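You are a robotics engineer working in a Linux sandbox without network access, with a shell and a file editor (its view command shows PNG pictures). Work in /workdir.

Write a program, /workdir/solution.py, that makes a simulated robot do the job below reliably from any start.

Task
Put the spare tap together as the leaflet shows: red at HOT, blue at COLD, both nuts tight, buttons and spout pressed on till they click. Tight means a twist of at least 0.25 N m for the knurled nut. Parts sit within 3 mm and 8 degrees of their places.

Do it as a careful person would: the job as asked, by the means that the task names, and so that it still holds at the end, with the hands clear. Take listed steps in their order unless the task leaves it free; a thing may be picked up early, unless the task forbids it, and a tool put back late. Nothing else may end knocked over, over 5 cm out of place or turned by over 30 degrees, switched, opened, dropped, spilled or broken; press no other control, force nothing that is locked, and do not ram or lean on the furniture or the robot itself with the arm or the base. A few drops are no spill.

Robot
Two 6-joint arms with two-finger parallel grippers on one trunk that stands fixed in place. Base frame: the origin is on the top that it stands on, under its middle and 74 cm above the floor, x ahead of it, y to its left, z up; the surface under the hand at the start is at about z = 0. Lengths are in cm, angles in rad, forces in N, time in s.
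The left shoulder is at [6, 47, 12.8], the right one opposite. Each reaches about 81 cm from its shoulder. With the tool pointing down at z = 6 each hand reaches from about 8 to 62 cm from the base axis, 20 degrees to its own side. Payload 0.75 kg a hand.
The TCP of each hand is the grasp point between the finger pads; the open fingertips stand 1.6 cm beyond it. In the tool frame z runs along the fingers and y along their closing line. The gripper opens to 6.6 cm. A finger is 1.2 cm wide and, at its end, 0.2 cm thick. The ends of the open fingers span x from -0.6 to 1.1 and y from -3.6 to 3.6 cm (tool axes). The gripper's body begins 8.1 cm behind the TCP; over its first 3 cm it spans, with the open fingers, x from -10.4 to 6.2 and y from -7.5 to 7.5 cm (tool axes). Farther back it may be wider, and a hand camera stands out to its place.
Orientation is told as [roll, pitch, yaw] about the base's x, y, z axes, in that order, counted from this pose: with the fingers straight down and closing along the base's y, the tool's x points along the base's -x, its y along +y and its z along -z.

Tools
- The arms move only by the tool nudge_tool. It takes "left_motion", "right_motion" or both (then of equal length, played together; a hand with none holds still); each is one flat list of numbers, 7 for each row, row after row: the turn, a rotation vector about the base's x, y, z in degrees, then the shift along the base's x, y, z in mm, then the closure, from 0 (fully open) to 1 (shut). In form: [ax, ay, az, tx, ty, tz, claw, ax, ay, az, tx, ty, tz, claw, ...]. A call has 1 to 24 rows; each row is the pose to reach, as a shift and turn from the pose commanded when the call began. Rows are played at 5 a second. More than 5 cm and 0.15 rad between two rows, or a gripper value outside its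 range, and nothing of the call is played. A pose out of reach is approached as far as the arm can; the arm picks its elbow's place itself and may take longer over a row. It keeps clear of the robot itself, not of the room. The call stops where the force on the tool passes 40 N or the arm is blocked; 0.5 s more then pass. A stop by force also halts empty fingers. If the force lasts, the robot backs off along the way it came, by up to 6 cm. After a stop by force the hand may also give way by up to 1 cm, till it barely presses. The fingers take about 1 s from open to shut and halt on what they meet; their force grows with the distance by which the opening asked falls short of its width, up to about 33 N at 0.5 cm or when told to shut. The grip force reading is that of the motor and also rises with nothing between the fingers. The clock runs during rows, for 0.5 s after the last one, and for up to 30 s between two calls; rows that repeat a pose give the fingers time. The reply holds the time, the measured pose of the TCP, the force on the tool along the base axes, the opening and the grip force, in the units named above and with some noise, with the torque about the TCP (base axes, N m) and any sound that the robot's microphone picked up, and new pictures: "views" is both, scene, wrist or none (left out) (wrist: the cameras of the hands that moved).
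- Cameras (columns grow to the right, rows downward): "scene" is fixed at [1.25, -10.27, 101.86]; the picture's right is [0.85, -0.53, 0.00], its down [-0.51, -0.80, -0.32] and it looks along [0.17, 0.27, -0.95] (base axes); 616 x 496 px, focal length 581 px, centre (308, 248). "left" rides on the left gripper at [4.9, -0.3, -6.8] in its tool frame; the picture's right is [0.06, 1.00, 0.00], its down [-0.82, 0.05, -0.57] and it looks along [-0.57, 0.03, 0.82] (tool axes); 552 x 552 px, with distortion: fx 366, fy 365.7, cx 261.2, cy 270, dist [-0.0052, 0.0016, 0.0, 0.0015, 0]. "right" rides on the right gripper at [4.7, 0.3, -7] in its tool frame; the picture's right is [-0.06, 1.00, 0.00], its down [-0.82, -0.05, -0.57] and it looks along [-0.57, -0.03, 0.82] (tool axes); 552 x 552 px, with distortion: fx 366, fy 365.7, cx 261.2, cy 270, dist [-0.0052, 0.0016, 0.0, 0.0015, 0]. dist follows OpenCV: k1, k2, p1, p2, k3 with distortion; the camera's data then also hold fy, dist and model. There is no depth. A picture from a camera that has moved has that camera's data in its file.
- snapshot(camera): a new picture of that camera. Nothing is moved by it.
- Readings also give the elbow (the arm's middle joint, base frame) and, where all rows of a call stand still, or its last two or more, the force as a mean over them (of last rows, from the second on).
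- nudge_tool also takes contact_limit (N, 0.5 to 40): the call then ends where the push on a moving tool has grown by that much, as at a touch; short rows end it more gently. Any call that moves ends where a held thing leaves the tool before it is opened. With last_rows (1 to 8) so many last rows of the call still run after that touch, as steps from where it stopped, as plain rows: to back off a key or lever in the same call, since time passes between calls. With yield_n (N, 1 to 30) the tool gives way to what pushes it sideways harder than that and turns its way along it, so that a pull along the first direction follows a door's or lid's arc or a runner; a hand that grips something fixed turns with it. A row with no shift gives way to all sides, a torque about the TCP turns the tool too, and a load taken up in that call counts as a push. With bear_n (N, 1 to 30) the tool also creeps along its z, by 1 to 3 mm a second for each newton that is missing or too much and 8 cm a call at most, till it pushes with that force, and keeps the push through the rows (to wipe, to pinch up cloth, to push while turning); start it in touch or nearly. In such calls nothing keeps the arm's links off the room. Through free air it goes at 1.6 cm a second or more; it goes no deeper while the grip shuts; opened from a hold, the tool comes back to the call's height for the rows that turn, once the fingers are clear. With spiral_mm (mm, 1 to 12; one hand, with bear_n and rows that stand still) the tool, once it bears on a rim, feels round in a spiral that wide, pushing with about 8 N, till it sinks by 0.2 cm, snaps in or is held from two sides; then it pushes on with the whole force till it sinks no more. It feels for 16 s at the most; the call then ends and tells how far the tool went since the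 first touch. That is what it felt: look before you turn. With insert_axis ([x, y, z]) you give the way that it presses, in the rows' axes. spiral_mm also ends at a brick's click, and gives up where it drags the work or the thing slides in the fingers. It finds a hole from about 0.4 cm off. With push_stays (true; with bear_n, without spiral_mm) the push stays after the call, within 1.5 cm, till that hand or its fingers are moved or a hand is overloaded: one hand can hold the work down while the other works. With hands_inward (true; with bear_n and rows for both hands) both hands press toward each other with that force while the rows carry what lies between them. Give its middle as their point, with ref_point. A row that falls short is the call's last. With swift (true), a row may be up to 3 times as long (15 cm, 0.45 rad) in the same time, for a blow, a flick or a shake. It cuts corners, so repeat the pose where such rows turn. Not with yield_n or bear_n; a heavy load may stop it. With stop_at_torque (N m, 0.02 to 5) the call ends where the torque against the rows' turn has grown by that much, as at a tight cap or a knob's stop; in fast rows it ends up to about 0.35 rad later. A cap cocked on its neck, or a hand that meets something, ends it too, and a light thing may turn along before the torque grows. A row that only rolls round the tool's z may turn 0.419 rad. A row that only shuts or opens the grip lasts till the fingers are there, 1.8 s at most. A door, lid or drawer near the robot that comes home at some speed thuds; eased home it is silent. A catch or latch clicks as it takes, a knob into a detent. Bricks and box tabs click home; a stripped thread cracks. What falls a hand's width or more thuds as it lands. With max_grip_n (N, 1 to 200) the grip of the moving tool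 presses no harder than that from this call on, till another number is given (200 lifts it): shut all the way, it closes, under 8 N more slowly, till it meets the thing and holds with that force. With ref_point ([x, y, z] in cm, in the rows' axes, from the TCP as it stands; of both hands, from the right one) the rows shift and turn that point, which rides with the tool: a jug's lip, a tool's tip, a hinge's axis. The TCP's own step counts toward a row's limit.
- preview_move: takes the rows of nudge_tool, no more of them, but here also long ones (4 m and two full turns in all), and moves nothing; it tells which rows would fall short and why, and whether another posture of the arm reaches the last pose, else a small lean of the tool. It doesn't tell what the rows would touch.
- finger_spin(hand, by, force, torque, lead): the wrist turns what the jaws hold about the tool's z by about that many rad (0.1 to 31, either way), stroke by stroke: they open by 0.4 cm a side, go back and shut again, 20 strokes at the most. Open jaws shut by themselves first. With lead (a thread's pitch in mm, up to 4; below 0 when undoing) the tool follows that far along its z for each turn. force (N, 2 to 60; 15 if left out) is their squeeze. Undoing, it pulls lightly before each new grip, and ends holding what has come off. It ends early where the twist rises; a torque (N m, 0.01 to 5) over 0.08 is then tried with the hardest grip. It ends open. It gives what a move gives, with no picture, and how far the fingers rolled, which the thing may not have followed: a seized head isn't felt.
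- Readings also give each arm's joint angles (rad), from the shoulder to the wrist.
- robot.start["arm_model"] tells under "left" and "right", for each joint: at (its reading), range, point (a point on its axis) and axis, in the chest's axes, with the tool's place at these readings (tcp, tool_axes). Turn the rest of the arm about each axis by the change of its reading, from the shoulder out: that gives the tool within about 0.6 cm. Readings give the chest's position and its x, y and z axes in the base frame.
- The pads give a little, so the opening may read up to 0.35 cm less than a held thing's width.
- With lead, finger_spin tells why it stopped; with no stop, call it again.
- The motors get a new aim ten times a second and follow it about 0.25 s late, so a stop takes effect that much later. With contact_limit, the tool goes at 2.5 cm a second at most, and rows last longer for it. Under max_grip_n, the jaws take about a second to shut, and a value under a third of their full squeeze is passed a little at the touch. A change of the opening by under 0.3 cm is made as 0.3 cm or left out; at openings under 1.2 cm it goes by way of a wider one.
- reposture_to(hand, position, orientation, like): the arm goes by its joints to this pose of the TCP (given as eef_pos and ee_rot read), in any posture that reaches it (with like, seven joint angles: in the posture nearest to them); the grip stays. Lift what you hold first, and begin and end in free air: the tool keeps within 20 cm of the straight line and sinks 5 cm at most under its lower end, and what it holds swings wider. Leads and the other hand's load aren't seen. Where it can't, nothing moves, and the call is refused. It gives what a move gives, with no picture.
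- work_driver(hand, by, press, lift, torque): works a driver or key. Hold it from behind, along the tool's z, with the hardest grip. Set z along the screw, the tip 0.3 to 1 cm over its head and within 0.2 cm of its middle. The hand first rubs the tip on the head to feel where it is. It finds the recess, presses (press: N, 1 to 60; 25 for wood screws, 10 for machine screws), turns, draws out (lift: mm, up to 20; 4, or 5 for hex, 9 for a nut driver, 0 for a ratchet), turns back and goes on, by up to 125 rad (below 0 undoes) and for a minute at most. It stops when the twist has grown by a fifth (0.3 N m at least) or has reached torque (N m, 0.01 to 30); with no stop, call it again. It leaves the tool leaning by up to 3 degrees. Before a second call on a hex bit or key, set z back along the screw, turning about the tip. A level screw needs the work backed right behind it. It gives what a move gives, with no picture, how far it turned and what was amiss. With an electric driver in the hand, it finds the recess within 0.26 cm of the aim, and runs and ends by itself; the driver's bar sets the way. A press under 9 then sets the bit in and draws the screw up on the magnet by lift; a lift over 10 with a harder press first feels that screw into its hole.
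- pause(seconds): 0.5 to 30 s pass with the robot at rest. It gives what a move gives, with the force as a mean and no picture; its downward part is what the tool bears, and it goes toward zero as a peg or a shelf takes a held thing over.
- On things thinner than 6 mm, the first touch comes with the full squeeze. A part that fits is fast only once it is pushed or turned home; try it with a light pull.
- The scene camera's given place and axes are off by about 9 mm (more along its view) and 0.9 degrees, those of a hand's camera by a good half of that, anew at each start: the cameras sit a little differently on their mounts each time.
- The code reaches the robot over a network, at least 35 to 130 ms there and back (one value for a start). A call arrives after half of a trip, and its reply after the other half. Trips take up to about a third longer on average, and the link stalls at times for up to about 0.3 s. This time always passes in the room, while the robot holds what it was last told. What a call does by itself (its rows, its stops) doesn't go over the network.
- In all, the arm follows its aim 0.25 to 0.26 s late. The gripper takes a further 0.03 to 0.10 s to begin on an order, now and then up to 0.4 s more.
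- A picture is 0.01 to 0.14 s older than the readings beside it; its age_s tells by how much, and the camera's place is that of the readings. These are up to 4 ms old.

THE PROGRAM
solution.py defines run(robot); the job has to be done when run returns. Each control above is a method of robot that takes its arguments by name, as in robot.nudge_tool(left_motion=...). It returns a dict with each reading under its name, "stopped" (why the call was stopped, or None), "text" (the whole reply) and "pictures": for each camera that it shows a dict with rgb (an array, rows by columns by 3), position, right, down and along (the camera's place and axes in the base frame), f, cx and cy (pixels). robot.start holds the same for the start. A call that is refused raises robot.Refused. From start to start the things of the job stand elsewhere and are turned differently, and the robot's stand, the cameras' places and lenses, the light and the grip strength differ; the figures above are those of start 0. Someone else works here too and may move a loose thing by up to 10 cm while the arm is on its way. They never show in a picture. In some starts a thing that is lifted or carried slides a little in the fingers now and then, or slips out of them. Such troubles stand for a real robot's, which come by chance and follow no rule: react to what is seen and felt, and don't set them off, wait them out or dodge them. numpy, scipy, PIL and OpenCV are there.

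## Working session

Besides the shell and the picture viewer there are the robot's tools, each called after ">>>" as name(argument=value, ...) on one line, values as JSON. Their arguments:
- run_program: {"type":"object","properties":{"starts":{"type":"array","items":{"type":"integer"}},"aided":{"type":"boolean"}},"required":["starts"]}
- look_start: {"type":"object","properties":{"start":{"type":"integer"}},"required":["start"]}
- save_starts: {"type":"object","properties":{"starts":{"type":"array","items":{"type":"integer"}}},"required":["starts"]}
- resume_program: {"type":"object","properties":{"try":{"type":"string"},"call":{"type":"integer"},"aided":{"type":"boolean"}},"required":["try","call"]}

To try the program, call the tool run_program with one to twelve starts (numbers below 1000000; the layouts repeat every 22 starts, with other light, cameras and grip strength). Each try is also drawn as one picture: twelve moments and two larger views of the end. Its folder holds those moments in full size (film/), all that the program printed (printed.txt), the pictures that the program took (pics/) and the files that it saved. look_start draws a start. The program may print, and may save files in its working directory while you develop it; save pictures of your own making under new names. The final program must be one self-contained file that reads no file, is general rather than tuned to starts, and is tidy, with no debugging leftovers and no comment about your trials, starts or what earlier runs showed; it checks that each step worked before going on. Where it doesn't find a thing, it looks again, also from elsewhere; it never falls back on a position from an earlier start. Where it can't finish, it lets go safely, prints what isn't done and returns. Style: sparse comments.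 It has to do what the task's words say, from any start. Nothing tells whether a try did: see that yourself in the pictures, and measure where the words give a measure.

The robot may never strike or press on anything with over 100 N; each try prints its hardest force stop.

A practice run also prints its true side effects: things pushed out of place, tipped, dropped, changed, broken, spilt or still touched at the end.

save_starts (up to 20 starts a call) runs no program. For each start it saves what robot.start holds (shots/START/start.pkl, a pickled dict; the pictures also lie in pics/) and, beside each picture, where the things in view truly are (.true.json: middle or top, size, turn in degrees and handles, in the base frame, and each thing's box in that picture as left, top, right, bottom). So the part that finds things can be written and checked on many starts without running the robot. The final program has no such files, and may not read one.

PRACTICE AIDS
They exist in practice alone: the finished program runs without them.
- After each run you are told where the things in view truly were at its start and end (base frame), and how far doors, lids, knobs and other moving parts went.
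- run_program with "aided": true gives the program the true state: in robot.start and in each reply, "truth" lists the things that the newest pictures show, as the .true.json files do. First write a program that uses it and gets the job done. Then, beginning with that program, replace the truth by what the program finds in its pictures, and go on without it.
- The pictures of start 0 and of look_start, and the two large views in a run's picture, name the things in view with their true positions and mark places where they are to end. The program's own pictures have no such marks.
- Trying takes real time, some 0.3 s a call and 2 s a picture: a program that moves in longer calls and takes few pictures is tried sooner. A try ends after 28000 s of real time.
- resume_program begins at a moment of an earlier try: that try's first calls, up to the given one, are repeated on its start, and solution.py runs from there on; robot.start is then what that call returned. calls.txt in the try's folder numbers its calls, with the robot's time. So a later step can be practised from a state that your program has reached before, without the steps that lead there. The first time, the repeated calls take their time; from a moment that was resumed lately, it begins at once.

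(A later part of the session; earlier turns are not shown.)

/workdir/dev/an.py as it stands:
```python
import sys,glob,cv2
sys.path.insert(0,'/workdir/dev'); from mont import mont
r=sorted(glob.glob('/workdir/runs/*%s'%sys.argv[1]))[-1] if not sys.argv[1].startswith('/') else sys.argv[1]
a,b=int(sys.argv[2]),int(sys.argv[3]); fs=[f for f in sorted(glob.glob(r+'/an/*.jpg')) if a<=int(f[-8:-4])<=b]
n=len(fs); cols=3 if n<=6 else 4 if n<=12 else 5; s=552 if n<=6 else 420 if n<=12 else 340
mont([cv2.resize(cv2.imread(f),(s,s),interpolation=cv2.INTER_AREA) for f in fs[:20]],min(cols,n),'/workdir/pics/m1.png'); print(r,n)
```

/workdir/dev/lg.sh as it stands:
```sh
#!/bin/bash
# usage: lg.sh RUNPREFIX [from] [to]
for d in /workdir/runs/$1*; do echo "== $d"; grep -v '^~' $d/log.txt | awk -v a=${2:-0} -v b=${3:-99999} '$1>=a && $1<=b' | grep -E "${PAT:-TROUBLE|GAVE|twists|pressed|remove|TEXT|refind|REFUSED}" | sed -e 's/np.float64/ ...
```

>>> run_program(starts=[44,45,46,47,49,50,51,52,54,55,56,57])

```text
start 44: the program ran to its end; ended at 1866 s after 1439 calls; force stops 0; side effects: none; picture: runs/017_start44/film.png
truly, at the start (base frame, cm): red cartridge middle [14.1, 32.8, 3.2], turned 42.0 degrees; valve cover middle [43.0, 20.9, 1.7], turned -93.0 degrees; square handle middle [16.1, 22.0, 1.1], turned 5.0 degrees; blue cartridge middle [42.9, 29.1, 3.2], turned -32.0 degrees; valve cover middle [51.2, 46.7, 1.7], turned -111.0 degrees; square handle middle [34.9, 36.5, 1.1], turned 139.0 degrees; spout flange middle [16.3, -5.7, 0.7], turned 72.0 degrees; knurled nut middle [13.0, 2.6, 0.8], turned 42.0 degrees; red button middle [37.5, 26.3, 0.6], turned 93.0 degrees; knurled nut middle [26.0, -9.1, 0.8], turned 59.0 degrees;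 blue button middle [22.5, 32.9, 0.6], turned 128.0 degrees; tap spout middle [38.2, -7.7, 4.3], turned 172.0 degrees; spout stand middle [37.7, -22.0, 1.7], turned -90.0 degrees; cartridge stand middle [21.5, 12.0, 0.7], turned -90.0 degrees; leaflet middle [59.6, 13.2, 13.3], turned -93.0 degrees
truly, at the end (base frame, cm): valve cover middle [35.0, 15.0, 5.7], turned -90.0 degrees; square handle middle [35.0, 14.9, 8.8], turned 0.0 degrees; blue cartridge middle [33.2, -0.2, 4.8], turned -29.0 degrees; valve cover middle [35.1, -4.9, 5.7], turned 90.0 degrees; square handle middle [45.1, 8.4, 1.1], turned 66.0 degrees; spout flange middle [16.3, -5.7, 0.7], turned 72.0 degrees; red button middle [35.0, 14.9, 10.6], turned 94.0 degrees; blue button middle [43.1, 27.1, 0.6], turned 35.0 degrees; tap spout middle [8.9, -20.9, 2.1], turned -151.0 degrees; spout stand middle [37.7, -22.0, 1.7], turned -90.0 degrees
Stopped because the blue button did not click. Not done: blue button at COLD, flange, spout

start 45: the program ran to its end; ended at 1224 s after 749 calls; force stops 0; side effects: none; picture: runs/017_start45/film.png
truly, at the start (base frame, cm): red cartridge middle [49.4, 12.2, 3.2], turned 125.0 degrees; valve cover middle [15.5, 31.5, 1.7], turned -107.0 degrees; square handle middle [53.1, 34.6, 1.1], turned 20.0 degrees; blue cartridge middle [48.5, -3.5, 3.2], turned 124.0 degrees; valve cover middle [16.2, 4.0, 1.7], turned 23.0 degrees; square handle middle [44.3, 36.1, 1.1], turned -97.0 degrees; spout flange middle [10.6, -19.1, 0.7], turned -123.0 degrees; knurled nut middle [28.2, -3.7, 0.8], turned -101.0 degrees; red button middle [26.3, 23.4, 0.6], turned -173.0 degrees; knurled nut middle [27.3, -15.0, 0.8], turned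 -103.0 degrees; blue button middle [20.5, 15.8, 0.6], turned -53.0 degrees; tap spout middle [51.1, -27.2, 3.0], turned -135.0 degrees; cartridge stand middle [26.5, 7.0, 0.7], turned -90.0 degrees; spout stand middle [42.9, -32.6, 1.7], turned -70.0 degrees; leaflet middle [65.6, 5.6, 13.3], turned -88.0 degrees
truly, at the end (base frame, cm): valve cover middle [40.0, -10.0, 5.7], turned -91.0 degrees; square handle middle [40.1, -10.0, 8.8], turned 0.0 degrees; valve cover middle [40.0, 10.1, 5.7], turned 0.0 degrees; square handle middle [40.0, 10.0, 8.8], turned 180.0 degrees; spout flange middle [40.1, 0.1, 4.7], turned 90.0 degrees; red button middle [40.0, 10.0, 10.6], turned 179.0 degrees; blue button middle [40.0, -10.0, 10.6], turned 4.0 degrees; tap spout middle [35.0, 0.0, 10.8], turned -90.0 degrees; spout stand middle [42.8, -32.6, 1.7], turned -70.0 degrees

start 46: the program ran to its end; ended at 879 s after 704 calls; force stops 0; side effects: none; picture: runs/017_start46/film.png
truly, at the start (base frame, cm): red cartridge middle [25.4, -24.2, 3.2], turned -1.0 degrees; valve cover middle [11.8, 5.3, 1.7], turned 149.0 degrees; square handle middle [14.8, -11.2, 1.1], turned -115.0 degrees; blue cartridge middle [17.4, -2.1, 3.2], turned -158.0 degrees; valve cover middle [49.8, 24.1, 1.7], turned -41.0 degrees; square handle middle [32.3, 13.8, 1.1], turned 90.0 degrees; spout flange middle [14.7, -27.1, 0.7], turned -102.0 degrees; knurled nut middle [34.0, -10.3, 0.8], turned -174.0 degrees; red button middle [28.6, 6.9, 0.6], turned 118.0 degrees; knurled nut middle [25.5, -15.3, 0.8], turned -85.0 degrees; blue button middle [27.4, 23.8, 0.6], turned 107.0 degrees; tap spout middle [30.7, -45.8, 2.6], turned -102.0 degrees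; spout stand middle [35.5, -37.4, 1.7], turned -87.0 degrees
truly, at the end (base frame, cm): red cartridge middle [10.3, -2.8, 3.2], turned -77.0 degrees; valve cover middle [11.8, 5.3, 1.7], turned 149.0 degrees; square handle middle [14.8, -11.2, 1.1], turned -115.0 degrees; blue cartridge middle [17.4, -2.1, 3.2], turned -158.0 degrees; valve cover middle [49.8, 24.1, 1.7], turned -41.0 degrees; square handle middle [32.3, 13.8, 1.1], turned 90.0 degrees; spout flange middle [14.7, -27.1, 0.7], turned -102.0 degrees; knurled nut middle [34.0, -10.3, 0.8], turned -174.0 degrees; red button middle [28.6, 6.9, 0.6], turned 118.0 degrees; knurled nut middle [25.5, -15.3, 0.8], turned -85.0 degrees; blue button middle [27.4, 23.8, 0.6], turned 107.0 degrees; tap spout middle [30.7, -45.8, 2.6], turned -102.0 degrees; spout stand middle [35.5, -37.4, 1.7], turned -87.0 degrees
Stopped because the red cartridge does not go on. Not done: red cartridge at HOT, blue cartridge at COLD, nut at HOT, nut at COLD, cover at HOT, cover at COLD, handle at HOT, handle at COLD, red button at HOT, blue button at COLD, flange, spout

start 47: the program ran to its end; ended at 1283 s after 828 calls; force stops 0; side effects: none; picture: runs/017_start47/film.png
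truly, at the start (base frame, cm): red cartridge middle [48.5, -7.0, 3.2], turned -67.0 degrees; valve cover middle [34.4, 22.0, 1.7], turned -40.0 degrees; square handle middle [53.0, 35.1, 1.1], turned 1.0 degrees; blue cartridge middle [9.9, 20.8, 3.2], turned -94.0 degrees; valve cover middle [49.1, 12.1, 1.7], turned 112.0 degrees; square handle middle [21.5, 31.8, 1.1], turned 36.0 degrees; spout flange middle [28.7, -3.5, 0.7], turned 156.0 degrees; knurled nut middle [17.9, 6.3, 0.8], turned -100.0 degrees; red button middle [16.8, 12.5, 0.6], turned -177.0 degrees; knurled nut middle [17.5, -15.8, 0.8], turned -99.0 degrees; blue button middle [35.7, 31.8, 0.6], turned 173.0 degrees; tap spout middle [23.8, -34.7, 2.1], turned 72.0 degrees; cartridge stand middle [26.5, 7.0, 0.7], turned -90.0 degrees; spout stand middle [28.5, -26.4, 1.7], turned -66.0 degrees; leaflet middle [65.5, 2.1, 13.3], turned -88.0 degrees
truly, at the end (base frame, cm): valve cover middle [39.9, -9.9, 5.7], turned 0.0 degrees; square handle middle [40.0, 10.0, 8.8], turned -90.0 degrees; valve cover middle [40.0, 9.9, 5.7], turned 0.0 degrees; square handle middle [39.9, -10.0, 8.8], turned 90.0 degrees; spout flange middle [40.1, 0.0, 4.7], turned 180.0 degrees; red button middle [40.0, 10.0, 10.6], turned -151.0 degrees; blue button middle [40.0, -10.0, 10.6], turned 82.0 degrees; tap spout middle [35.0, 0.1, 10.8], turned -91.0 degrees; spout stand middle [28.5, -26.4, 1.7], turned -66.0 degrees

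start 49: the program ran to its end; ended at 1055 s after 668 calls; force stops 0; side effects: none; picture: runs/017_start49/film.png
truly, at the start (base frame, cm): red cartridge middle [42.6, 10.0, 3.2], turned 49.0 degrees; valve cover middle [27.7, 30.5, 1.7], turned 95.0 degrees; square handle middle [21.8, 43.4, 1.1], turned 2.0 degrees; blue cartridge middle [28.8, 5.9, 3.2], turned 22.0 degrees; valve cover middle [38.6, 25.1, 1.7], turned 145.0 degrees; square handle middle [41.9, 38.6, 1.1], turned 75.0 degrees; spout flange middle [21.4, -19.8, 0.7], turned -130.0 degrees; knurled nut middle [12.3, 13.7, 0.8], turned -142.0 degrees; red button middle [18.8, 21.8, 0.6], turned 6.0 degrees; knurled nut middle [21.8, -8.8, 0.8], turned 133.0 degrees; blue button middle [13.9, 21.0, 0.6], turned 102.0 degrees; tap spout middle [27.8, -34.7, 2.1], turned 91.0 degrees; spout stand middle [37.7, -22.0, 1.7], turned -90.0 degrees; cartridge stand middle [21.5, 12.0, 0.7], turned -90.0 degrees; leaflet middle [60.4, 6.0, 13.3], turned -87.0 degrees
truly, at the end (base frame, cm): valve cover middle [35.1, -5.0, 5.7], turned 180.0 degrees; square handle middle [35.1, -5.1, 8.8], turned 90.0 degrees; valve cover middle [35.0, 14.9, 5.7], turned 0.0 degrees; square handle middle [35.0, 15.1, 8.8], turned 0.0 degrees; spout flange middle [35.1, 5.1, 4.7], turned 90.0 degrees; red button middle [35.0, 15.0, 10.6], turned 39.0 degrees; blue button middle [35.0, -5.0, 10.6], turned 10.0 degrees; tap spout middle [27.8, -34.7, 2.1], turned 91.0 degrees; spout stand middle [37.7, -22.0, 1.7], turned -90.0 degrees
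Stopped because the arm was stopped. Not done: spout

start 50: the program ran to its end; ended at 1008 s after 644 calls; force stops 0; side effects: none; picture: runs/017_start50/film.png
truly, at the start (base frame, cm): red cartridge middle [23.1, -11.5, 3.2], turned -98.0 degrees; valve cover middle [34.7, 31.4, 1.7], turned 1.0 degrees; square handle middle [20.9, 27.9, 1.1], turned -109.0 degrees; blue cartridge middle [41.3, 16.2, 3.2], turned -97.0 degrees; valve cover middle [31.5, 41.4, 1.7], turned 63.0 degrees; square handle middle [47.3, 38.6, 1.1], turned 0.0 degrees; spout flange middle [10.3, -17.7, 0.7], turned 72.0 degrees; knurled nut middle [11.5, 5.5, 0.8], turned -146.0 degrees; red button middle [5.3, 19.5, 0.6], turned -131.0 degrees; knurled nut middle [23.2, 7.2, 0.8], turned 129.0 degrees; blue button middle [9.8, 25.4, 0.6], turned -102.0 degrees; tap spout middle [25.6, -21.8, 2.1], turned 83.0 degrees; spout stand middle [32.7, -17.0, 1.7], turned -90.0 degrees; cartridge stand middle [16.5, 17.0, 0.7], turned -90.0 degrees; leaflet middle [55.3, 10.4, 13.3], turned -93.0 degrees
truly, at the end (base frame, cm): valve cover middle [29.9, 20.0, 5.7], turned -90.0 degrees; square handle middle [30.0, 19.9, 8.8], turned -90.0 degrees; valve cover middle [30.0, 0.1, 5.7], turned 0.0 degrees; square handle middle [30.0, 0.0, 8.8], turned -90.0 degrees; spout flange middle [30.0, 10.1, 4.7], turned 0.0 degrees; red button middle [30.0, 19.9, 10.6], turned -95.0 degrees; blue button middle [30.0, 0.1, 10.6], turned -77.0 degrees; tap spout middle [25.6, -21.8, 2.1], turned 83.0 degrees; cartridge stand middle [16.5, 17.0, 0.7], turned -90.0 degrees; spout stand middle [32.7, -17.0, 1.7], turned -90.0 degrees
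Stopped because the arm was stopped. Not done: spout

start 51: the program ran to its end; ended at 1096 s after 684 calls; force stops 0; side effects: none; picture: runs/017_start51/film.png
truly, at the start (base frame, cm): red cartridge middle [23.9, -0.1, 3.2], turned -134.0 degrees; valve cover middle [28.9, 33.5, 1.7], turned 13.0 degrees; square handle middle [16.3, 23.1, 1.1], turned -45.0 degrees; blue cartridge middle [38.3, -3.0, 3.2], turned 95.0 degrees; valve cover middle [27.8, 23.3, 1.7], turned 147.0 degrees; square handle middle [-1.0, 17.6, 1.1], turned -18.0 degrees; spout flange middle [12.5, -28.2, 0.7], turned 173.0 degrees; knurled nut middle [6.7, -8.0, 0.8], turned 68.0 degrees; red button middle [9.2, 6.8, 0.6], turned 95.0 degrees; knurled nut middle [12.7, -15.7, 0.8], turned -131.0 degrees; blue button middle [17.7, 16.4, 0.6], turned 32.0 degrees; tap spout middle [27.6, -35.9, 2.8], turned -78.0 degrees; spout stand middle [28.7, -29.0, 1.7], turned -76.0 degrees; leaflet middle [54.1, 1.1, 13.3], turned -85.0 degrees
truly, at the end (base frame, cm): valve cover middle [30.0, -10.1, 5.7], turned 90.0 degrees; square handle middle [30.0, 10.0, 8.8], turned -90.0 degrees; valve cover middle [30.0, 10.1, 5.7], turned 0.0 degrees; square handle middle [30.0, -10.1, 8.8], turned 90.0 degrees; spout flange middle [30.0, 0.0, 4.7], turned -180.0 degrees; red button middle [30.0, 10.0, 10.6], turned 32.0 degrees; blue button middle [30.0, -10.0, 10.6], turned 3.0 degrees; tap spout middle [25.0, 0.0, 10.8], turned -90.0 degrees; spout stand middle [28.7, -29.0, 1.7], turned -76.0 degrees

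start 52: the program ran to its end; ended at 1715 s after 802 calls; force stops 0; side effects: none; picture: runs/017_start52/film.png
truly, at the start (base frame, cm): red cartridge middle [45.1, 10.6, 3.2], turned -73.0 degrees; valve cover middle [13.4, -4.2, 1.7], turned -146.0 degrees; square handle middle [12.1, 17.6, 1.1], turned -137.0 degrees; blue cartridge middle [41.2, -0.4, 3.2], turned 17.0 degrees; valve cover middle [36.7, 22.4, 1.7], turned 89.0 degrees; square handle middle [29.6, 24.2, 1.1], turned -171.0 degrees; spout flange middle [21.6, -15.9, 0.7], turned -11.0 degrees; knurled nut middle [15.2, -27.0, 0.8], turned 35.0 degrees; red button middle [18.6, 7.9, 0.6], turned -139.0 degrees; knurled nut middle [24.1, -28.6, 0.8], turned -147.0 degrees; blue button middle [28.7, 9.3, 0.6], turned 144.0 degrees; tap spout middle [38.7, -41.0, 3.1], turned -168.0 degrees; cartridge stand middle [21.5, -3.0, 0.7], turned -90.0 degrees; spout stand middle [46.0, -42.5, 1.7], turned -103.0 degrees; leaflet middle [58.5, -3.4, 13.3], turned -91.0 degrees
truly, at the end (base frame, cm): red cartridge middle [35.0, 0.0, 7.6], turned 90.0 degrees; valve cover middle [13.4, -4.2, 1.7], turned -146.0 degrees; square handle middle [12.1, 17.6, 1.1], turned -137.0 degrees; blue cartridge middle [35.0, -20.0, 7.7], turned -91.0 degrees; valve cover middle [36.7, 22.4, 1.7], turned 89.0 degrees; square handle middle [29.6, 24.2, 1.1], turned -171.0 degrees; spout flange middle [21.6, -15.9, 0.7], turned -11.0 degrees; knurled nut middle [35.0, -20.0, 6.2], turned -36.0 degrees; red button middle [18.6, 7.9, 0.6], turned -139.0 degrees; knurled nut middle [35.0, 0.0, 5.8], turned -159.0 degrees; blue button middle [28.7, 9.3, 0.6], turned 144.0 degrees; tap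 spout middle [38.7, -41.0, 3.1], turned -168.0 degrees; spout stand middle [46.0, -42.5, 1.7], turned -103.0 degrees
Stopped because the nut was not found. Not done: nut at COLD, cover at HOT, cover at COLD, handle at HOT, handle at COLD, red button at HOT, blue button at COLD, flange, spout

start 54: the program ran to its end; ended at 897 s after 552 calls; force stops 0; side effects: bt knob1 is still touched; picture: runs/017_start54/film.png
truly, at the start (base frame, cm): red cartridge middle [42.1, 1.2, 3.2], turned 91.0 degrees; valve cover middle [26.4, 35.2, 1.7], turned -92.0 degrees; square handle middle [36.1, 12.8, 1.1], turned 78.0 degrees; blue cartridge middle [19.4, 21.5, 3.2], turned -143.0 degrees; valve cover middle [42.3, 25.3, 1.7], turned 11.0 degrees; square handle middle [0.0, 9.8, 1.1], turned -40.0 degrees; spout flange middle [38.7, -24.8, 0.7], turned -78.0 degrees; knurled nut middle [19.5, -12.3, 0.8], turned 78.0 degrees; red button middle [23.0, 15.6, 0.6], turned -41.0 degrees; knurled nut middle [19.4, -19.1, 0.8], turned 129.0 degrees; blue button middle [27.9, 16.8, 0.6], turned 70.0 degrees; tap spout middle [28.2, -42.2, 2.1], turned 102.0 degrees; spout stand middle [28.8, -33.8, 1.7], turned -95.0 degrees; leaflet middle [55.7, -0.8, 13.3], turned -90.0 degrees; cartridge stand middle [16.5, 2.0, 0.7], turned -90.0 degrees
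truly, at the end (base frame, cm): valve cover middle [30.0, -15.1, 5.7], turned -90.0 degrees; square handle middle [30.0, 5.0, 8.8], turned -90.0 degrees; blue cartridge middle [30.0, -15.0, 7.6], turned -90.0 degrees; valve cover middle [30.1, 5.0, 5.7], turned -90.0 degrees; square handle middle [2.8, 10.1, 48.4], turned -42.0 degrees; spout flange middle [38.7, -24.8, 0.7], turned -78.0 degrees; red button middle [23.0, 15.6, 0.6], turned -41.0 degrees; blue button middle [27.9, 16.8, 0.6], turned 70.0 degrees; tap spout middle [28.2, -42.2, 2.1], turned 102.0 degrees; spout stand middle [28.8, -33.8, 1.7], turned -95.0 degrees
Stopped because no clear way. Not done: handle at COLD, red button at HOT, blue button at COLD, flange, spout
The left hand is not clear: no clear way.

start 55: the program ran to its end; ended at 2067 s after 1103 calls; force stops 0; side effects: none; picture: runs/017_start55/film.png
truly, at the start (base frame, cm): red cartridge middle [32.3, 19.1, 3.2], turned -55.0 degrees; valve cover middle [21.5, 26.7, 1.7], turned -148.0 degrees; square handle middle [42.8, 17.1, 1.1], turned 172.0 degrees; blue cartridge middle [11.0, -3.9, 3.2], turned 160.0 degrees; valve cover middle [37.9, 28.0, 1.7], turned -20.0 degrees; square handle middle [9.4, 3.5, 1.1], turned 42.0 degrees; spout flange middle [42.0, -11.0, 0.7], turned -79.0 degrees; knurled nut middle [15.2, -17.4, 0.8], turned 57.0 degrees; red button middle [27.0, 13.2, 0.6], turned 9.0 degrees; knurled nut middle [26.6, -11.8, 0.8], turned -1.0 degrees; blue button middle [0.8, 9.2, 0.6], turned -96.0 degrees; tap spout middle [32.7, -39.8, 2.1], turned 126.0 degrees; cartridge stand middle [21.5, 2.0, 0.7], turned -90.0 degrees; leaflet middle [59.2, 5.4, 13.3], turned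 -94.0 degrees; spout stand middle [32.4, -33.4, 1.7], turned -115.0 degrees
truly, at the end (base frame, cm): valve cover middle [35.0, -15.1, 5.7], turned 0.0 degrees; square handle middle [35.0, 5.0, 8.8], turned 180.0 degrees; valve cover middle [34.9, 5.1, 5.7], turned -90.0 degrees; square handle middle [35.0, -15.0, 8.8], turned 90.0 degrees; spout flange middle [35.5, -8.9, 5.0], turned -76.0 degrees; red button middle [35.0, 5.1, 10.6], turned 39.0 degrees; blue button middle [35.0, -15.0, 10.6], turned -101.0 degrees; tap spout middle [32.7, -39.8, 2.1], turned 126.0 degrees; spout stand middle [32.4, -33.4, 1.7], turned -115.0 degrees
Stopped because the flange was not found. Not done: flange, spout

start 56: the program ran to its end; ended at 1753 s after 980 calls; force stops 0; side effects: none; picture: runs/017_start56/film.png
truly, at the start (base frame, cm): red cartridge middle [13.0, 12.7, 3.2], turned 55.0 degrees; valve cover middle [48.8, 24.0, 1.7], turned 151.0 degrees; square handle middle [39.4, 37.0, 1.1], turned -115.0 degrees; blue cartridge middle [32.9, 3.6, 3.2], turned 130.0 degrees; valve cover middle [49.7, 38.6, 1.7], turned -129.0 degrees; square handle middle [22.5, 48.4, 1.1], turned 100.0 degrees; spout flange middle [47.8, 9.9, 0.7], turned 122.0 degrees; knurled nut middle [19.2, 15.4, 0.8], turned -152.0 degrees; red button middle [30.6, 25.1, 0.6], turned -149.0 degrees; knurled nut middle [20.4, -9.8, 0.8], turned -56.0 degrees; blue button middle [15.1, 31.5, 0.6], turned 5.0 degrees; tap spout middle [41.5, -26.5, 2.7], turned -127.0 degrees; cartridge stand middle [26.5, 17.0, 0.7], turned -90.0 degrees; spout stand middle [48.4, -20.9, 1.7], turned -102.0 degrees; leaflet middle [65.5, 16.2, 13.3], turned -89.0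 degrees
truly, at the end (base frame, cm): valve cover middle [40.0, 19.9, 5.7], turned 180.0 degrees; square handle middle [40.0, 20.0, 8.8], turned -90.0 degrees; valve cover middle [40.1, 0.0, 5.7], turned -90.0 degrees; square handle middle [40.0, -0.1, 8.8], turned -176.0 degrees; spout flange middle [40.0, 10.0, 4.7], turned -90.0 degrees; red button middle [40.0, 20.0, 10.6], turned -35.0 degrees; blue button middle [40.0, -0.1, 10.6], turned -151.0 degrees; tap spout middle [37.1, 6.1, 5.0], turned -86.0 degrees; cartridge stand middle [26.5, 17.0, 0.7], turned -90.0 degrees
Stopped because no grip was found for the spout. Not done: spout

start 57: the program ran to its end; ended at 1777 s after 1230 calls; force stops 0; side effects: none; picture: runs/017_start57/film.png
truly, at the start (base frame, cm): red cartridge middle [9.8, 19.4, 3.2], turned -111.0 degrees; valve cover middle [27.4, 7.3, 1.7], turned -4.0 degrees; square handle middle [31.6, 27.5, 1.1], turned -85.0 degrees; blue cartridge middle [26.0, -2.1, 3.2], turned 6.0 degrees; valve cover middle [44.5, 11.9, 1.7], turned -31.0 degrees; square handle middle [56.3, 38.0, 1.1], turned 112.0 degrees; spout flange middle [19.2, -18.2, 0.7], turned 52.0 degrees; knurled nut middle [11.5, 4.1, 0.8], turned -152.0 degrees; red button middle [18.4, 19.8, 0.6], turned 88.0 degrees; knurled nut middle [23.2, -10.8, 0.8], turned -178.0 degrees; blue button middle [16.2, 31.5, 0.6], turned -104.0 degrees; tap spout middle [40.4, -31.7, 2.1], turned -159.0 degrees; spout stand middle [37.8, -21.7, 1.7], turned -91.0 degrees; cartridge stand middle [21.5, 12.0, 0.7], turned -90.0 degrees; leaflet middle [60.6, 10.0, 13.3], turned -92.0 degrees
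truly, at the end (base frame, cm): valve cover middle [34.9, -5.0, 5.7], turned -180.0 degrees; square handle middle [35.0, -4.9, 8.8], turned 90.0 degrees; valve cover middle [34.9, 15.0, 5.7], turned 90.0 degrees; square handle middle [35.0, 15.0, 8.8], turned -90.0 degrees; spout flange middle [34.9, 5.0, 4.7], turned -90.0 degrees; red button middle [35.0, 15.0, 10.6], turned 90.0 degrees; blue button middle [35.0, -5.0, 10.6], turned 116.0 degrees; tap spout middle [30.0, 5.0, 10.8], turned -90.0 degrees; spout stand middle [37.8, -21.7, 1.7], turned -91.0 degrees
```

```bash
cd /workdir; grep -h labels runs/017*/log.txt | tr '\n' ' '; echo; PAT="TROUBLE|GAVE|remove|TEXT|refind|REFUSED|plan|False" W=170 dev/lg.sh 017_start44 | head -70
```

```text
 24 labels 2.47  24 labels 2.20  25 labels 2.44  24 labels 2.33  24 labels 2.30  24 labels 2.41  24 labels 1.31  24 labels 3.03  24 labels 2.81  24 labels 2.01  24 labels 2.72  24 labels 1.82 
== /workdir/runs/017_start44
 38 plan red cartridge [13.75 32.81 3.1 ] 13 28 cost 0.2 ('left', 0, array([34.9, 15.2, 4.5]), True)
 74 plan spout [38.31 -7.5 4.53] 24 26 cost 7.6 ('right', -60, array([ 6.89, -27.98, 2.17]), False)
 101 plan blue cartridge [42.72 29.49 3.11] 25 48 cost 2.7 ('left', -16, array([35.03, -4.76, 4.49]), True)
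 115 refind 0.31147015764644376 24.46923605540512
 115 held False [-0.37 0. -0.91 -0. 0. -0. ] 0.68
 118 refind 0.2958465053083967 27.953967419562105
 118 held False [-0.37 0. -0.91 -0. 0. -0. ] 0.68
 139 refind 0.3320448041182255 2.904122056768221
 139 held False [-0.37 0. -0.91 -0. 0. -0. ] 0.68
 144 placed blue cartridge False [-0. 0. -0. -0. -0. 0.]
 144 plan nut [12.95 2.59 0.8 ] 56 84 cost 0.3 ('left', 0, array([34.89, 15.18, 5.49]), True)
 221 TEXT nudge_tool ['stopped in row 20 (left hand): the torque grew by the amount asked; ']
 234 plan nut [26.07 -8.95 0.79] 86 144 cost 0.3 ('right', 0, array([35.07, -4.81, 5.48]), True)
 334 TROUBLE the nut does not go on
 417 TROUBLE the nut does not go on
 503 TROUBLE the nut does not go on
 613 TROUBLE the nut does not go on
 697 TROUBLE the nut does not go on
 776 TROUBLE the nut does not go on
 862 TROUBLE the nut does not go on
 933 TEXT nudge_tool ['stopped in row 17 (right hand): the torque grew by the amount asked; ']
 950 plan cover [42.83 21.19 1.65] 18 28 cost 0.4 ('left', 0, array([34.89, 15.23, 3.99]), True)
 998 plan cover [50.81 47.11 1.65] 28 44 cost 2.8 ('left', -16, array([35.04, -4.77, 3.98]), True)
 1061 plan handle [15.96 22.03 1.05] 26 28 cost 0.2 ('left', 0, array([34.88, 15.22, 7.73]), True)
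 1101 plan handle [34.59 36.76 1.05] 26 44 cost 2.8 ('left', 16, array([35.06, -4.78, 7.71]), True)
 1142 plan red button [37.31 26.55 0.59] 56 84 cost 1.1 ('left', 0, array([34.9 , 15.21, 10. ]), True)
 1183 TEXT nudge_tool ['heard: snap']
 1185 plan blue button [22.32 33.03 0.59] 74 144 cost 3.9 ('left', 16, array([35.06, -4.8 , 9.98]), True)
 1244 TROUBLE the blue button did not click
 1265 TROUBLE the blue button did not click
 1295 TROUBLE the blue button did not click
 1321 TROUBLE the blue button did not click
 1351 TROUBLE the blue button did not click
 1380 TROUBLE the blue button did not click
 1409 TROUBLE the blue button did not click
 1436 TROUBLE the blue button did not click
 1438 GAVE UP the blue button did not click
Stopped because the blue button did not click. Not done: blue button at COLD, flange, spout
```

```bash
cd /workdir; python dev/an.py 017_start44 101 146; awk '($1=="~"?$2:$1)>=101 && ($1=="~"?$2:$1)<=144' runs/017_start44/log.txt | grep -v "saw \(cover\|handle\|red b\|blue b\|nut\|leaf\|spout\|flange\|cartridge st\)\|adjust\|try\|no fit [a-z ]* vis 0.[0-4]" | sed 's/  */ /g' | cut -c1-160
```

```text
/workdir/runs/017_start44 8
~ 101 right LOOK [ 19. -21.28 8.64]
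 101 no fit spout vis 0.78 bare 0.10 q 0.42 n 53 d 18
 101 plan blue cartridge [42.72 29.49 3.11] 25 48 cost 2.7 ('left', -16, array([35.03, -4.76, 4.49]), True)
~ 101 right route 0 0 margin 1.00 [ 23.35 -50.47 26.14]
~ 102 left route 0 0 margin 1.00 [40.59 30.79 13.96]
~ 104 left LOOK [40.7 30.62 13.88]
~ 104 saw blue cartridge q 0.86 n 51 chi 2 d 19 [-1.05 0.56 -0.01 0.05 0.16 -0.34]
~ 106 left LOOK [41.86 29.94 8.01]
~ 106 saw blue cartridge q 0.90 n 74 chi 1 d 14 [-0.39 -0.13 0.4 0.03 0.09 -0.79]
 110 pick blue cartridge left [ 0.54 0.26 0.87 -0.08 -0.2 0.17] [0.1 1.1 1. ]
 111 gap 0.68 32.6
~ 113 left route 3 0 margin 0.21 [34.99 -0.75 14.44]
~ 115 left LOOK [35.13 -0.8 13.7 ]
~ 115 saw deck q 0.96 n 91 chi 0 d 16 [ 0.25 0.16 -0.38 0.07 -0. -0.03]
 115 no fit blue cartridge vis 0.86 bare 0.14 q 0.15 n 11 d 11
 115 refind 0.31147015764644376 24.46923605540512
 115 held False [-0.37 0. -0.91 -0. 0. -0. ] 0.68
~ 118 left LOOK [35.12 -4.59 11.82]
~ 118 saw deck q 0.92 n 103 chi 0 d 14 [ 0.26 0.13 0.17 -0.02 -0.07 -0.08]
 118 no fit blue cartridge vis 0.86 bare 0.00 q 0.05 n 3 d 11
 118 refind 0.2958465053083967 27.953967419562105
 118 held False [-0.37 0. -0.91 -0. 0. -0. ] 0.68
~ 126 left lower 0.40 of 2.02 [ 0.03 -0.12 1.47] F [ 2.5 -1.9 8.9] gap 0.68
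~ 127 left lower 0.65 of 2.02 [ 0.05 -0.25 1.42] F [ 1.9 -3.6 9.7] gap 0.68
~ 128 left lower 0.90 of 2.02 [ 0.03 -0.4 1.32] F [ 2.5 -6.5 11.8] gap 0.68
~ 129 left lower 1.15 of 2.02 [ 0.03 -0.44 1.28] F [ 3.1 -5.9 12.6] gap 0.68
~ 130 left lower 1.40 of 2.02 [ 0.01 -0.59 1.16] F [ 3.3 -7.5 12.7] gap 0.68
~ 131 left lower 1.65 of 2.02 [-0.02 -0.2 -0.27] F [1.1 0.4 1.8] gap 0.68
~ 132 left lower 2.05 of 2.02 [-0. -0.12 -0.5 ] F [ 1.9 -3. 7.8] gap 0.68
~ 133 left lower 2.45 of 2.02 [ 0.04 -0.19 -0.69] F [-2.4 2.1 5.5] gap 0.68
~ 134 left lower 2.85 of 2.02 [ 0.01 -0.19 -0.83] F [ 1.7 -1.4 8.4] gap 0.68
~ 135 left lower 3.10 of 2.02 [ 0.01 -0.22 -0.88] F [ 0.2 -0.4 6.9] gap 0.68
~ 136 left lower 3.50 of 2.02 [ 0.01 -0.3 -1.15] F [-0.6 -1.4 8.4] gap 0.68
~ 137 left lower 3.75 of 2.02 [ 0.03 -0.26 -1.54] F [ 0. -0.5 7.6] gap 0.68
~ 138 left lower 4.02 of 2.02 [ 0.03 -0.3 -1.68] F [ 0.5 -1.7 10.8] gap 0.68
 138 lowered blue cartridge [ -3.56 -0.35 -16.77 -0.12 0.58 -0.18] [ 0.5 -1.7 10.8]
~ 139 left LOOK [35.07 -5.09 7.99]
~ 139 saw deck q 0.90 n 81 chi 1 d 11 [ 0.4 0.2 0.18 0.07 -0.1 -0.01]
 139 refind 0.3320448041182255 2.904122056768221
 139 held False [-0.37 0. -0.91 -0. 0. -0. ] 0.68
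~ 144 left LOOK [35.19 -2.81 16.32]
~ 144 saw deck q 0.94 n 110 chi 1 d 19 [-0.28 -0.53 -0.26 -0.06 0.02 -0.08]
 144 no fit blue cartridge vis 0.94 bare 0.14 q 0.12 n 5 d 17
 144 placed blue cartridge False [-0. 0. -0. -0. -0. 0.]
 144 CHECKPOINT 2
 144 plan nut [12.95 2.59 0.8 ] 56 84 cost 0.3 ('left', 0, array([34.89, 15.18, 5.49]), True)
~ 144 left route 0 0 margin 0.25 [13.26 2.42 11.05]
```

View /workdir/pics/m1.png

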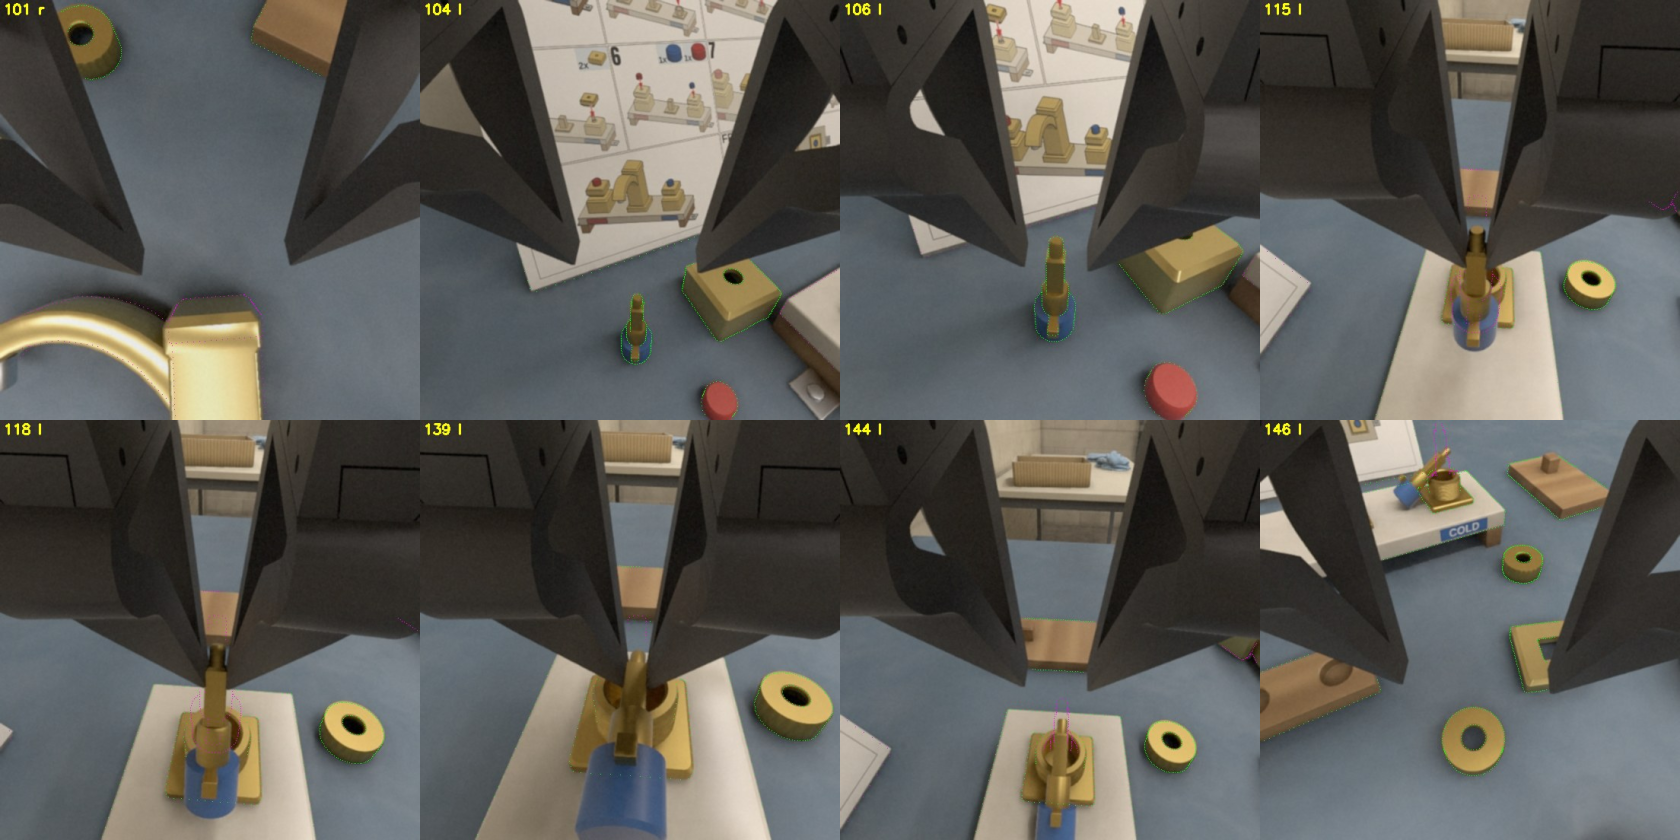

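```bash
cd /workdir; for s in 46 49 50; do PAT="TROUBLE|GAVE|remove|TEXT.*(stop|reach)|refind|REFUSED|plan (sp|red c)|False" W=250 dev/lg.sh 017_start$s | head -22; done
```

```text
== /workdir/runs/017_start46
 38 plan red cartridge [ 25.65 -24.31 3.11] 28 48 cost 1.9 ('right', 8, array([40.2 , -0.05, 4.5 ]), True)
 54 refind 0.562107798092386 18.922137030927832
 122 TROUBLE the red cartridge does not go on
 125 refind 0.5403651132297382 20.96224786916191
 200 TROUBLE the red cartridge does not go on
 204 refind 0.4325947391533775 20.182179074412016
 204 held False [ 0.17 -0.03 -2.08 1.24 -4.51 0.26] 0.68
 220 refind 0.3858395609513097 13.033500461169288
 220 held False [-0.14 -0.07 -2.4 1.05 -6.22 0.35] 0.68
 229 refind 0.3726471132893565 14.965723299342182
 229 held False [ 0.27 -0.31 -2.45 1.64 -7.3 0.74] 0.68
 242 refind 0.5218202450852433 10.403092195917027
 242 held False [ 0.97 -0.34 -3.03 3.16 -7.44 0.18] 0.7
 255 refind 0.43876184367158866 9.24390383906305
 255 held False [ 1.39 -0. -3.41 1.86 -7.13 -0.87] 0.68
 257 refind 0.4708569894918184 11.3039049275249
 257 held False [ 1.39 -0. -3.41 1.86 -7.13 -0.87] 0.68
 273 refind 0.4082828229360895 14.656067729603562
 273 held False [ 0.68 0.06 -3.51 2.06 -8.56 -0.7 ] 0.68
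 282 refind 0.3420661962994046 13.036120430667877
 282 held False [ 0.68 0.06 -3.51 2.06 -8.56 -0.7 ] 0.7
== /workdir/runs/017_start49
 37 plan red cartridge [42.73 10.26 3.1 ] 19 28 cost 0.2 ('left', 0, array([35.17, 15.23, 4.49]), True)
 75 placed red cartridge False [ 0. 0. 0. -0. 0. -0.]
 197 TEXT nudge_tool ['stopped in row 19 (left hand): the torque grew by the amount asked; ']
 300 TEXT nudge_tool ['stopped in row 22 (right hand): the torque grew by the amount asked; ']
 360 refind 0.5670928177996434 39.74385441740099
 592 plan spout [ 28.18 -34.47 2.06] 6 25 cost 1.5 ('right', -52, array([35.21, 5.25, 5.28]), True)
 599 TEXT nudge_tool ["right hand out of reach, approached as far as the arm can: row 5 (row 5: the arm would meet the robot's body; short by 0.3 cm and 0.0 rad)"]
 599 TROUBLE the arm was stopped
 601 plan spout [ 28.18 -34.48 2.08] 6 25 cost 1.5 ('right', -52, array([35.21, 5.24, 5.29]), True)
 609 TEXT nudge_tool ["right hand out of reach, approached as far as the arm can: row 5 (row 5: the arm would meet the robot's body; short by 0.5 cm and 0.0 rad)"]
 609 TROUBLE the arm was stopped
 611 plan spout [ 28.18 -34.48 2.08] 6 25 cost 1.5 ('right', -52, array([35.22, 5.24, 5.29]), True)
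 619 TEXT nudge_tool ["right hand out of reach, approached as far as the arm can: row 4 (row 4: the arm would meet the robot's body; short by 0.5 cm and 0.0 rad)"]
 619 TROUBLE the arm was stopped
 621 plan spout [ 28.18 -34.49 2.09] 6 25 cost 1.5 ('right', -52, array([35.22, 5.24, 5.29]), True)
 628 TEXT nudge_tool ["right hand out of reach, approached as far as the arm can: row 4 (row 4: the arm would meet the robot's body; short by 0.6 cm and 0.0 rad)"]
 628 TROUBLE the arm was stopped
 630 plan spout [ 28.19 -34.48 2.09] 6 25 cost 1.5 ('right', -52, array([35.22, 5.25, 5.29]), True)
 637 TEXT nudge_tool ["right hand out of reach, approached as far as the arm can: row 5 (row 5: the arm would meet the robot's body; short by 0.5 cm and 0.0 rad)"]
 637 TROUBLE the arm was stopped
 639 plan spout [ 28.19 -34.49 2.1 ] 6 25 cost 1.5 ('right', -52, array([35.22, 5.25, 5.29]), True)
== /workdir/runs/017_start50
 29 remove flange [ 11.75 -18.09 0.65]
 29 remove red cartridge [ 24.26 -11.93 3.1 ]
 42 plan red cartridge [ 23.81 -11.36 3.1 ] 36 28 cost 2.7 ('left', -16, array([30.81, 20.15, 4.5 ]), True)
 199 TEXT nudge_tool ['stopped in row 15 (left hand): the torque grew by the amount asked; ']
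 205 TEXT nudge_tool ['stopped in row 9 (left hand): the torque grew by the amount asked; ']
 275 TEXT nudge_tool ['stopped in row 8 (left hand): the torque grew by the amount asked; ']
 316 TEXT nudge_tool ['stopped in row 21 (left hand): the torque grew by the amount asked; ']
 366 refind 0.4450831182209103 49.92666057554489
 366 held False [ 0.23 0.01 -0.21 -0.14 0.93 -0.3 ] 5.13
 597 plan spout [ 26.04 -21.84 2.05] 6 26 cost 3.4 ('right', -52, array([30.71, 9.99, 5.27]), True)
 601 TEXT nudge_tool ["right hand out of reach, approached as far as the arm can: row 2 (row 2: the arm would meet the robot's body; short by 1.0 cm and 0.0 rad)"]
 601 TROUBLE the arm was stopped
 601 plan spout [ 25.94 -21.63 2.52] 4 26 cost 4.2 ('right', -52, array([30.7 , 9.98, 5.27]), True)
 605 TEXT nudge_tool ["right hand out of reach, approached as far as the arm can: row 3 (row 3: the arm would meet the robot's body; short by 0.6 cm and 0.0 rad)"]
 605 TROUBLE the arm was stopped
 608 plan spout [ 25.97 -21.62 2.53] 4 26 cost 4.0 ('right', -52, array([30.7 , 9.99, 5.27]), True)
 611 TEXT nudge_tool ["right hand out of reach, approached as far as the arm can: row 2 (row 2: the arm would meet the robot's body; short by 1.5 cm and 0.0 rad)"]
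 611 TROUBLE the arm was stopped
 614 plan spout [ 25.98 -21.61 2.53] 4 26 cost 4.0 ('right', -52, array([30.7 , 9.99, 5.27]), True)
 617 TEXT nudge_tool ["right hand out of reach, approached as far as the arm can: row 2 (row 2: the arm would meet the robot's body; short by 0.8 cm and 0.0 rad)"]
 617 TROUBLE the arm was stopped
```

```bash
cd /workdir; cat > /tmp/a.py <<'E'
import pickle,sys,runpy,os,numpy as np
def calls(r):
    f=open(f'/workdir/runs/{r}/calls.pkl','rb'); out=[]
    while True:
        try: out.append(pickle.load(f))
        except EOFError: return out
np.set_printoptions(precision=2,suppress=True,linewidth=200)
import glob
for r in sorted(glob.glob('/workdir/runs/01[2-7]*')):
    r=os.path.basename(r)
    if not os.path.exists(f'/workdir/runs/{r}/calls.pkl'): continue
    C=calls(r); n=0
    for i,(name,kw,o) in enumerate(C):
        if 'out of reach' in o.get('text',''):
            h='left' if 'left hand out' in o['text'] else 'right'
            n+=1
            if n<4: print(r,i,h,np.array(o[h+'_joint angles']),o[h+'_eef_pos'],o[h+'_ee_rot'],o[h+'_elbow'],o[h+'_finger_gap'],[l for l in o['text'].split('\n') if 'out of reach' in l][0][60:])
print(C[0][2]['arm_model']['right'])
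E
python /tmp/a.py; python dev/an.py 017_start49 592 620
```

```text
017_start49 599 right [-0.29 -0.18  0.    2.67  0.71  1.05  0.79] [23.08, -40.34, 3.69] [-0.057, 0.651, -1.59] [6.6, -47.21, 43.39] 5.06 ow 5 (row 5: the arm would meet the robot's body; short by 0.3 cm and 0.0 rad)
017_start49 609 right [-0.3  -0.18  0.    2.67  0.71  1.05  0.78] [23.11, -40.53, 3.72] [-0.058, 0.651, -1.597] [6.5, -47.22, 43.4] 5.06 ow 5 (row 5: the arm would meet the robot's body; short by 0.5 cm and 0.0 rad)
017_start49 619 right [-0.3  -0.18  0.    2.67  0.71  1.05  0.78] [22.97, -40.42, 3.74] [-0.051, 0.653, -1.588] [6.4, -47.08, 43.4] 5.06 ow 4 (row 4: the arm would meet the robot's body; short by 0.5 cm and 0.0 rad)
017_start50 601 right [ 0.38 -0.59  0.    2.8   0.87  0.74  1.45] [19.82, -30.36, 7.48] [0.072, 0.656, -1.648] [-4.99, -51.39, 41.01] 5.0 ow 2 (row 2: the arm would meet the robot's body; short by 1.0 cm and 0.0 rad)
017_start50 605 right [ 0.43 -0.62  0.    2.81  0.85  0.71  1.5 ] [19.54, -30.14, 7.57] [0.091, 0.656, -1.649] [-5.49, -52.2, 40.71] 5.0 ow 3 (row 3: the arm would meet the robot's body; short by 0.6 cm and 0.0 rad)
017_start50 611 right [ 0.41 -0.65  0.    2.82  0.85  0.73  1.5 ] [19.08, -30.29, 7.76] [0.094, 0.669, -1.639] [-6.4, -52.41, 40.29] 5.0 ow 2 (row 2: the arm would meet the robot's body; short by 1.5 cm and 0.0 rad)
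{'at': [0.90007, 0.27122, 0.0, 1.16082, -0.0007, 1.72212, 0.90251], 'range': [[-3.05433, 3.05433], [-1.81514, 1.22173], [0.0, 0.0], [0.03491, 3.10669], [-3.05433, 3.05433], [-1.8326, 2.19911], [-3.05433, 3.05433]], 'point': [[6.0, -47.0, -4.8], [6.0, -47.0, 0.0], [6.0, -47.0, 0.0], [14.56, -36.21, 27.31], [26.87, -20.69, 30.08], [33.03, -12.93, 31.46], [32.95, -13.04, 20.99]], 'axis': [[0.0, 0.0, 1.0], [-0.7833, 0.6216, 0.0], [0.0, 0.0, 0.0], [-0.7833, 0.6216, 0.0], [0.6156, 0.7758, 0.1383], [-0.7833, 0.6217, -0.0006], [-0.0073, -0.0103, -0.9999]], 'slides': [False, False, False, False, False, False, False], 'tcp': [32.89, -13.14, 11.49], 'tool_axes': [[-1.0, 0.0034, 0.0065], [0.0034, 0.9999, -0.0103], [-0.0065, -0.0103, -0.9999]]}
/workdir/runs/017_start49 7
```

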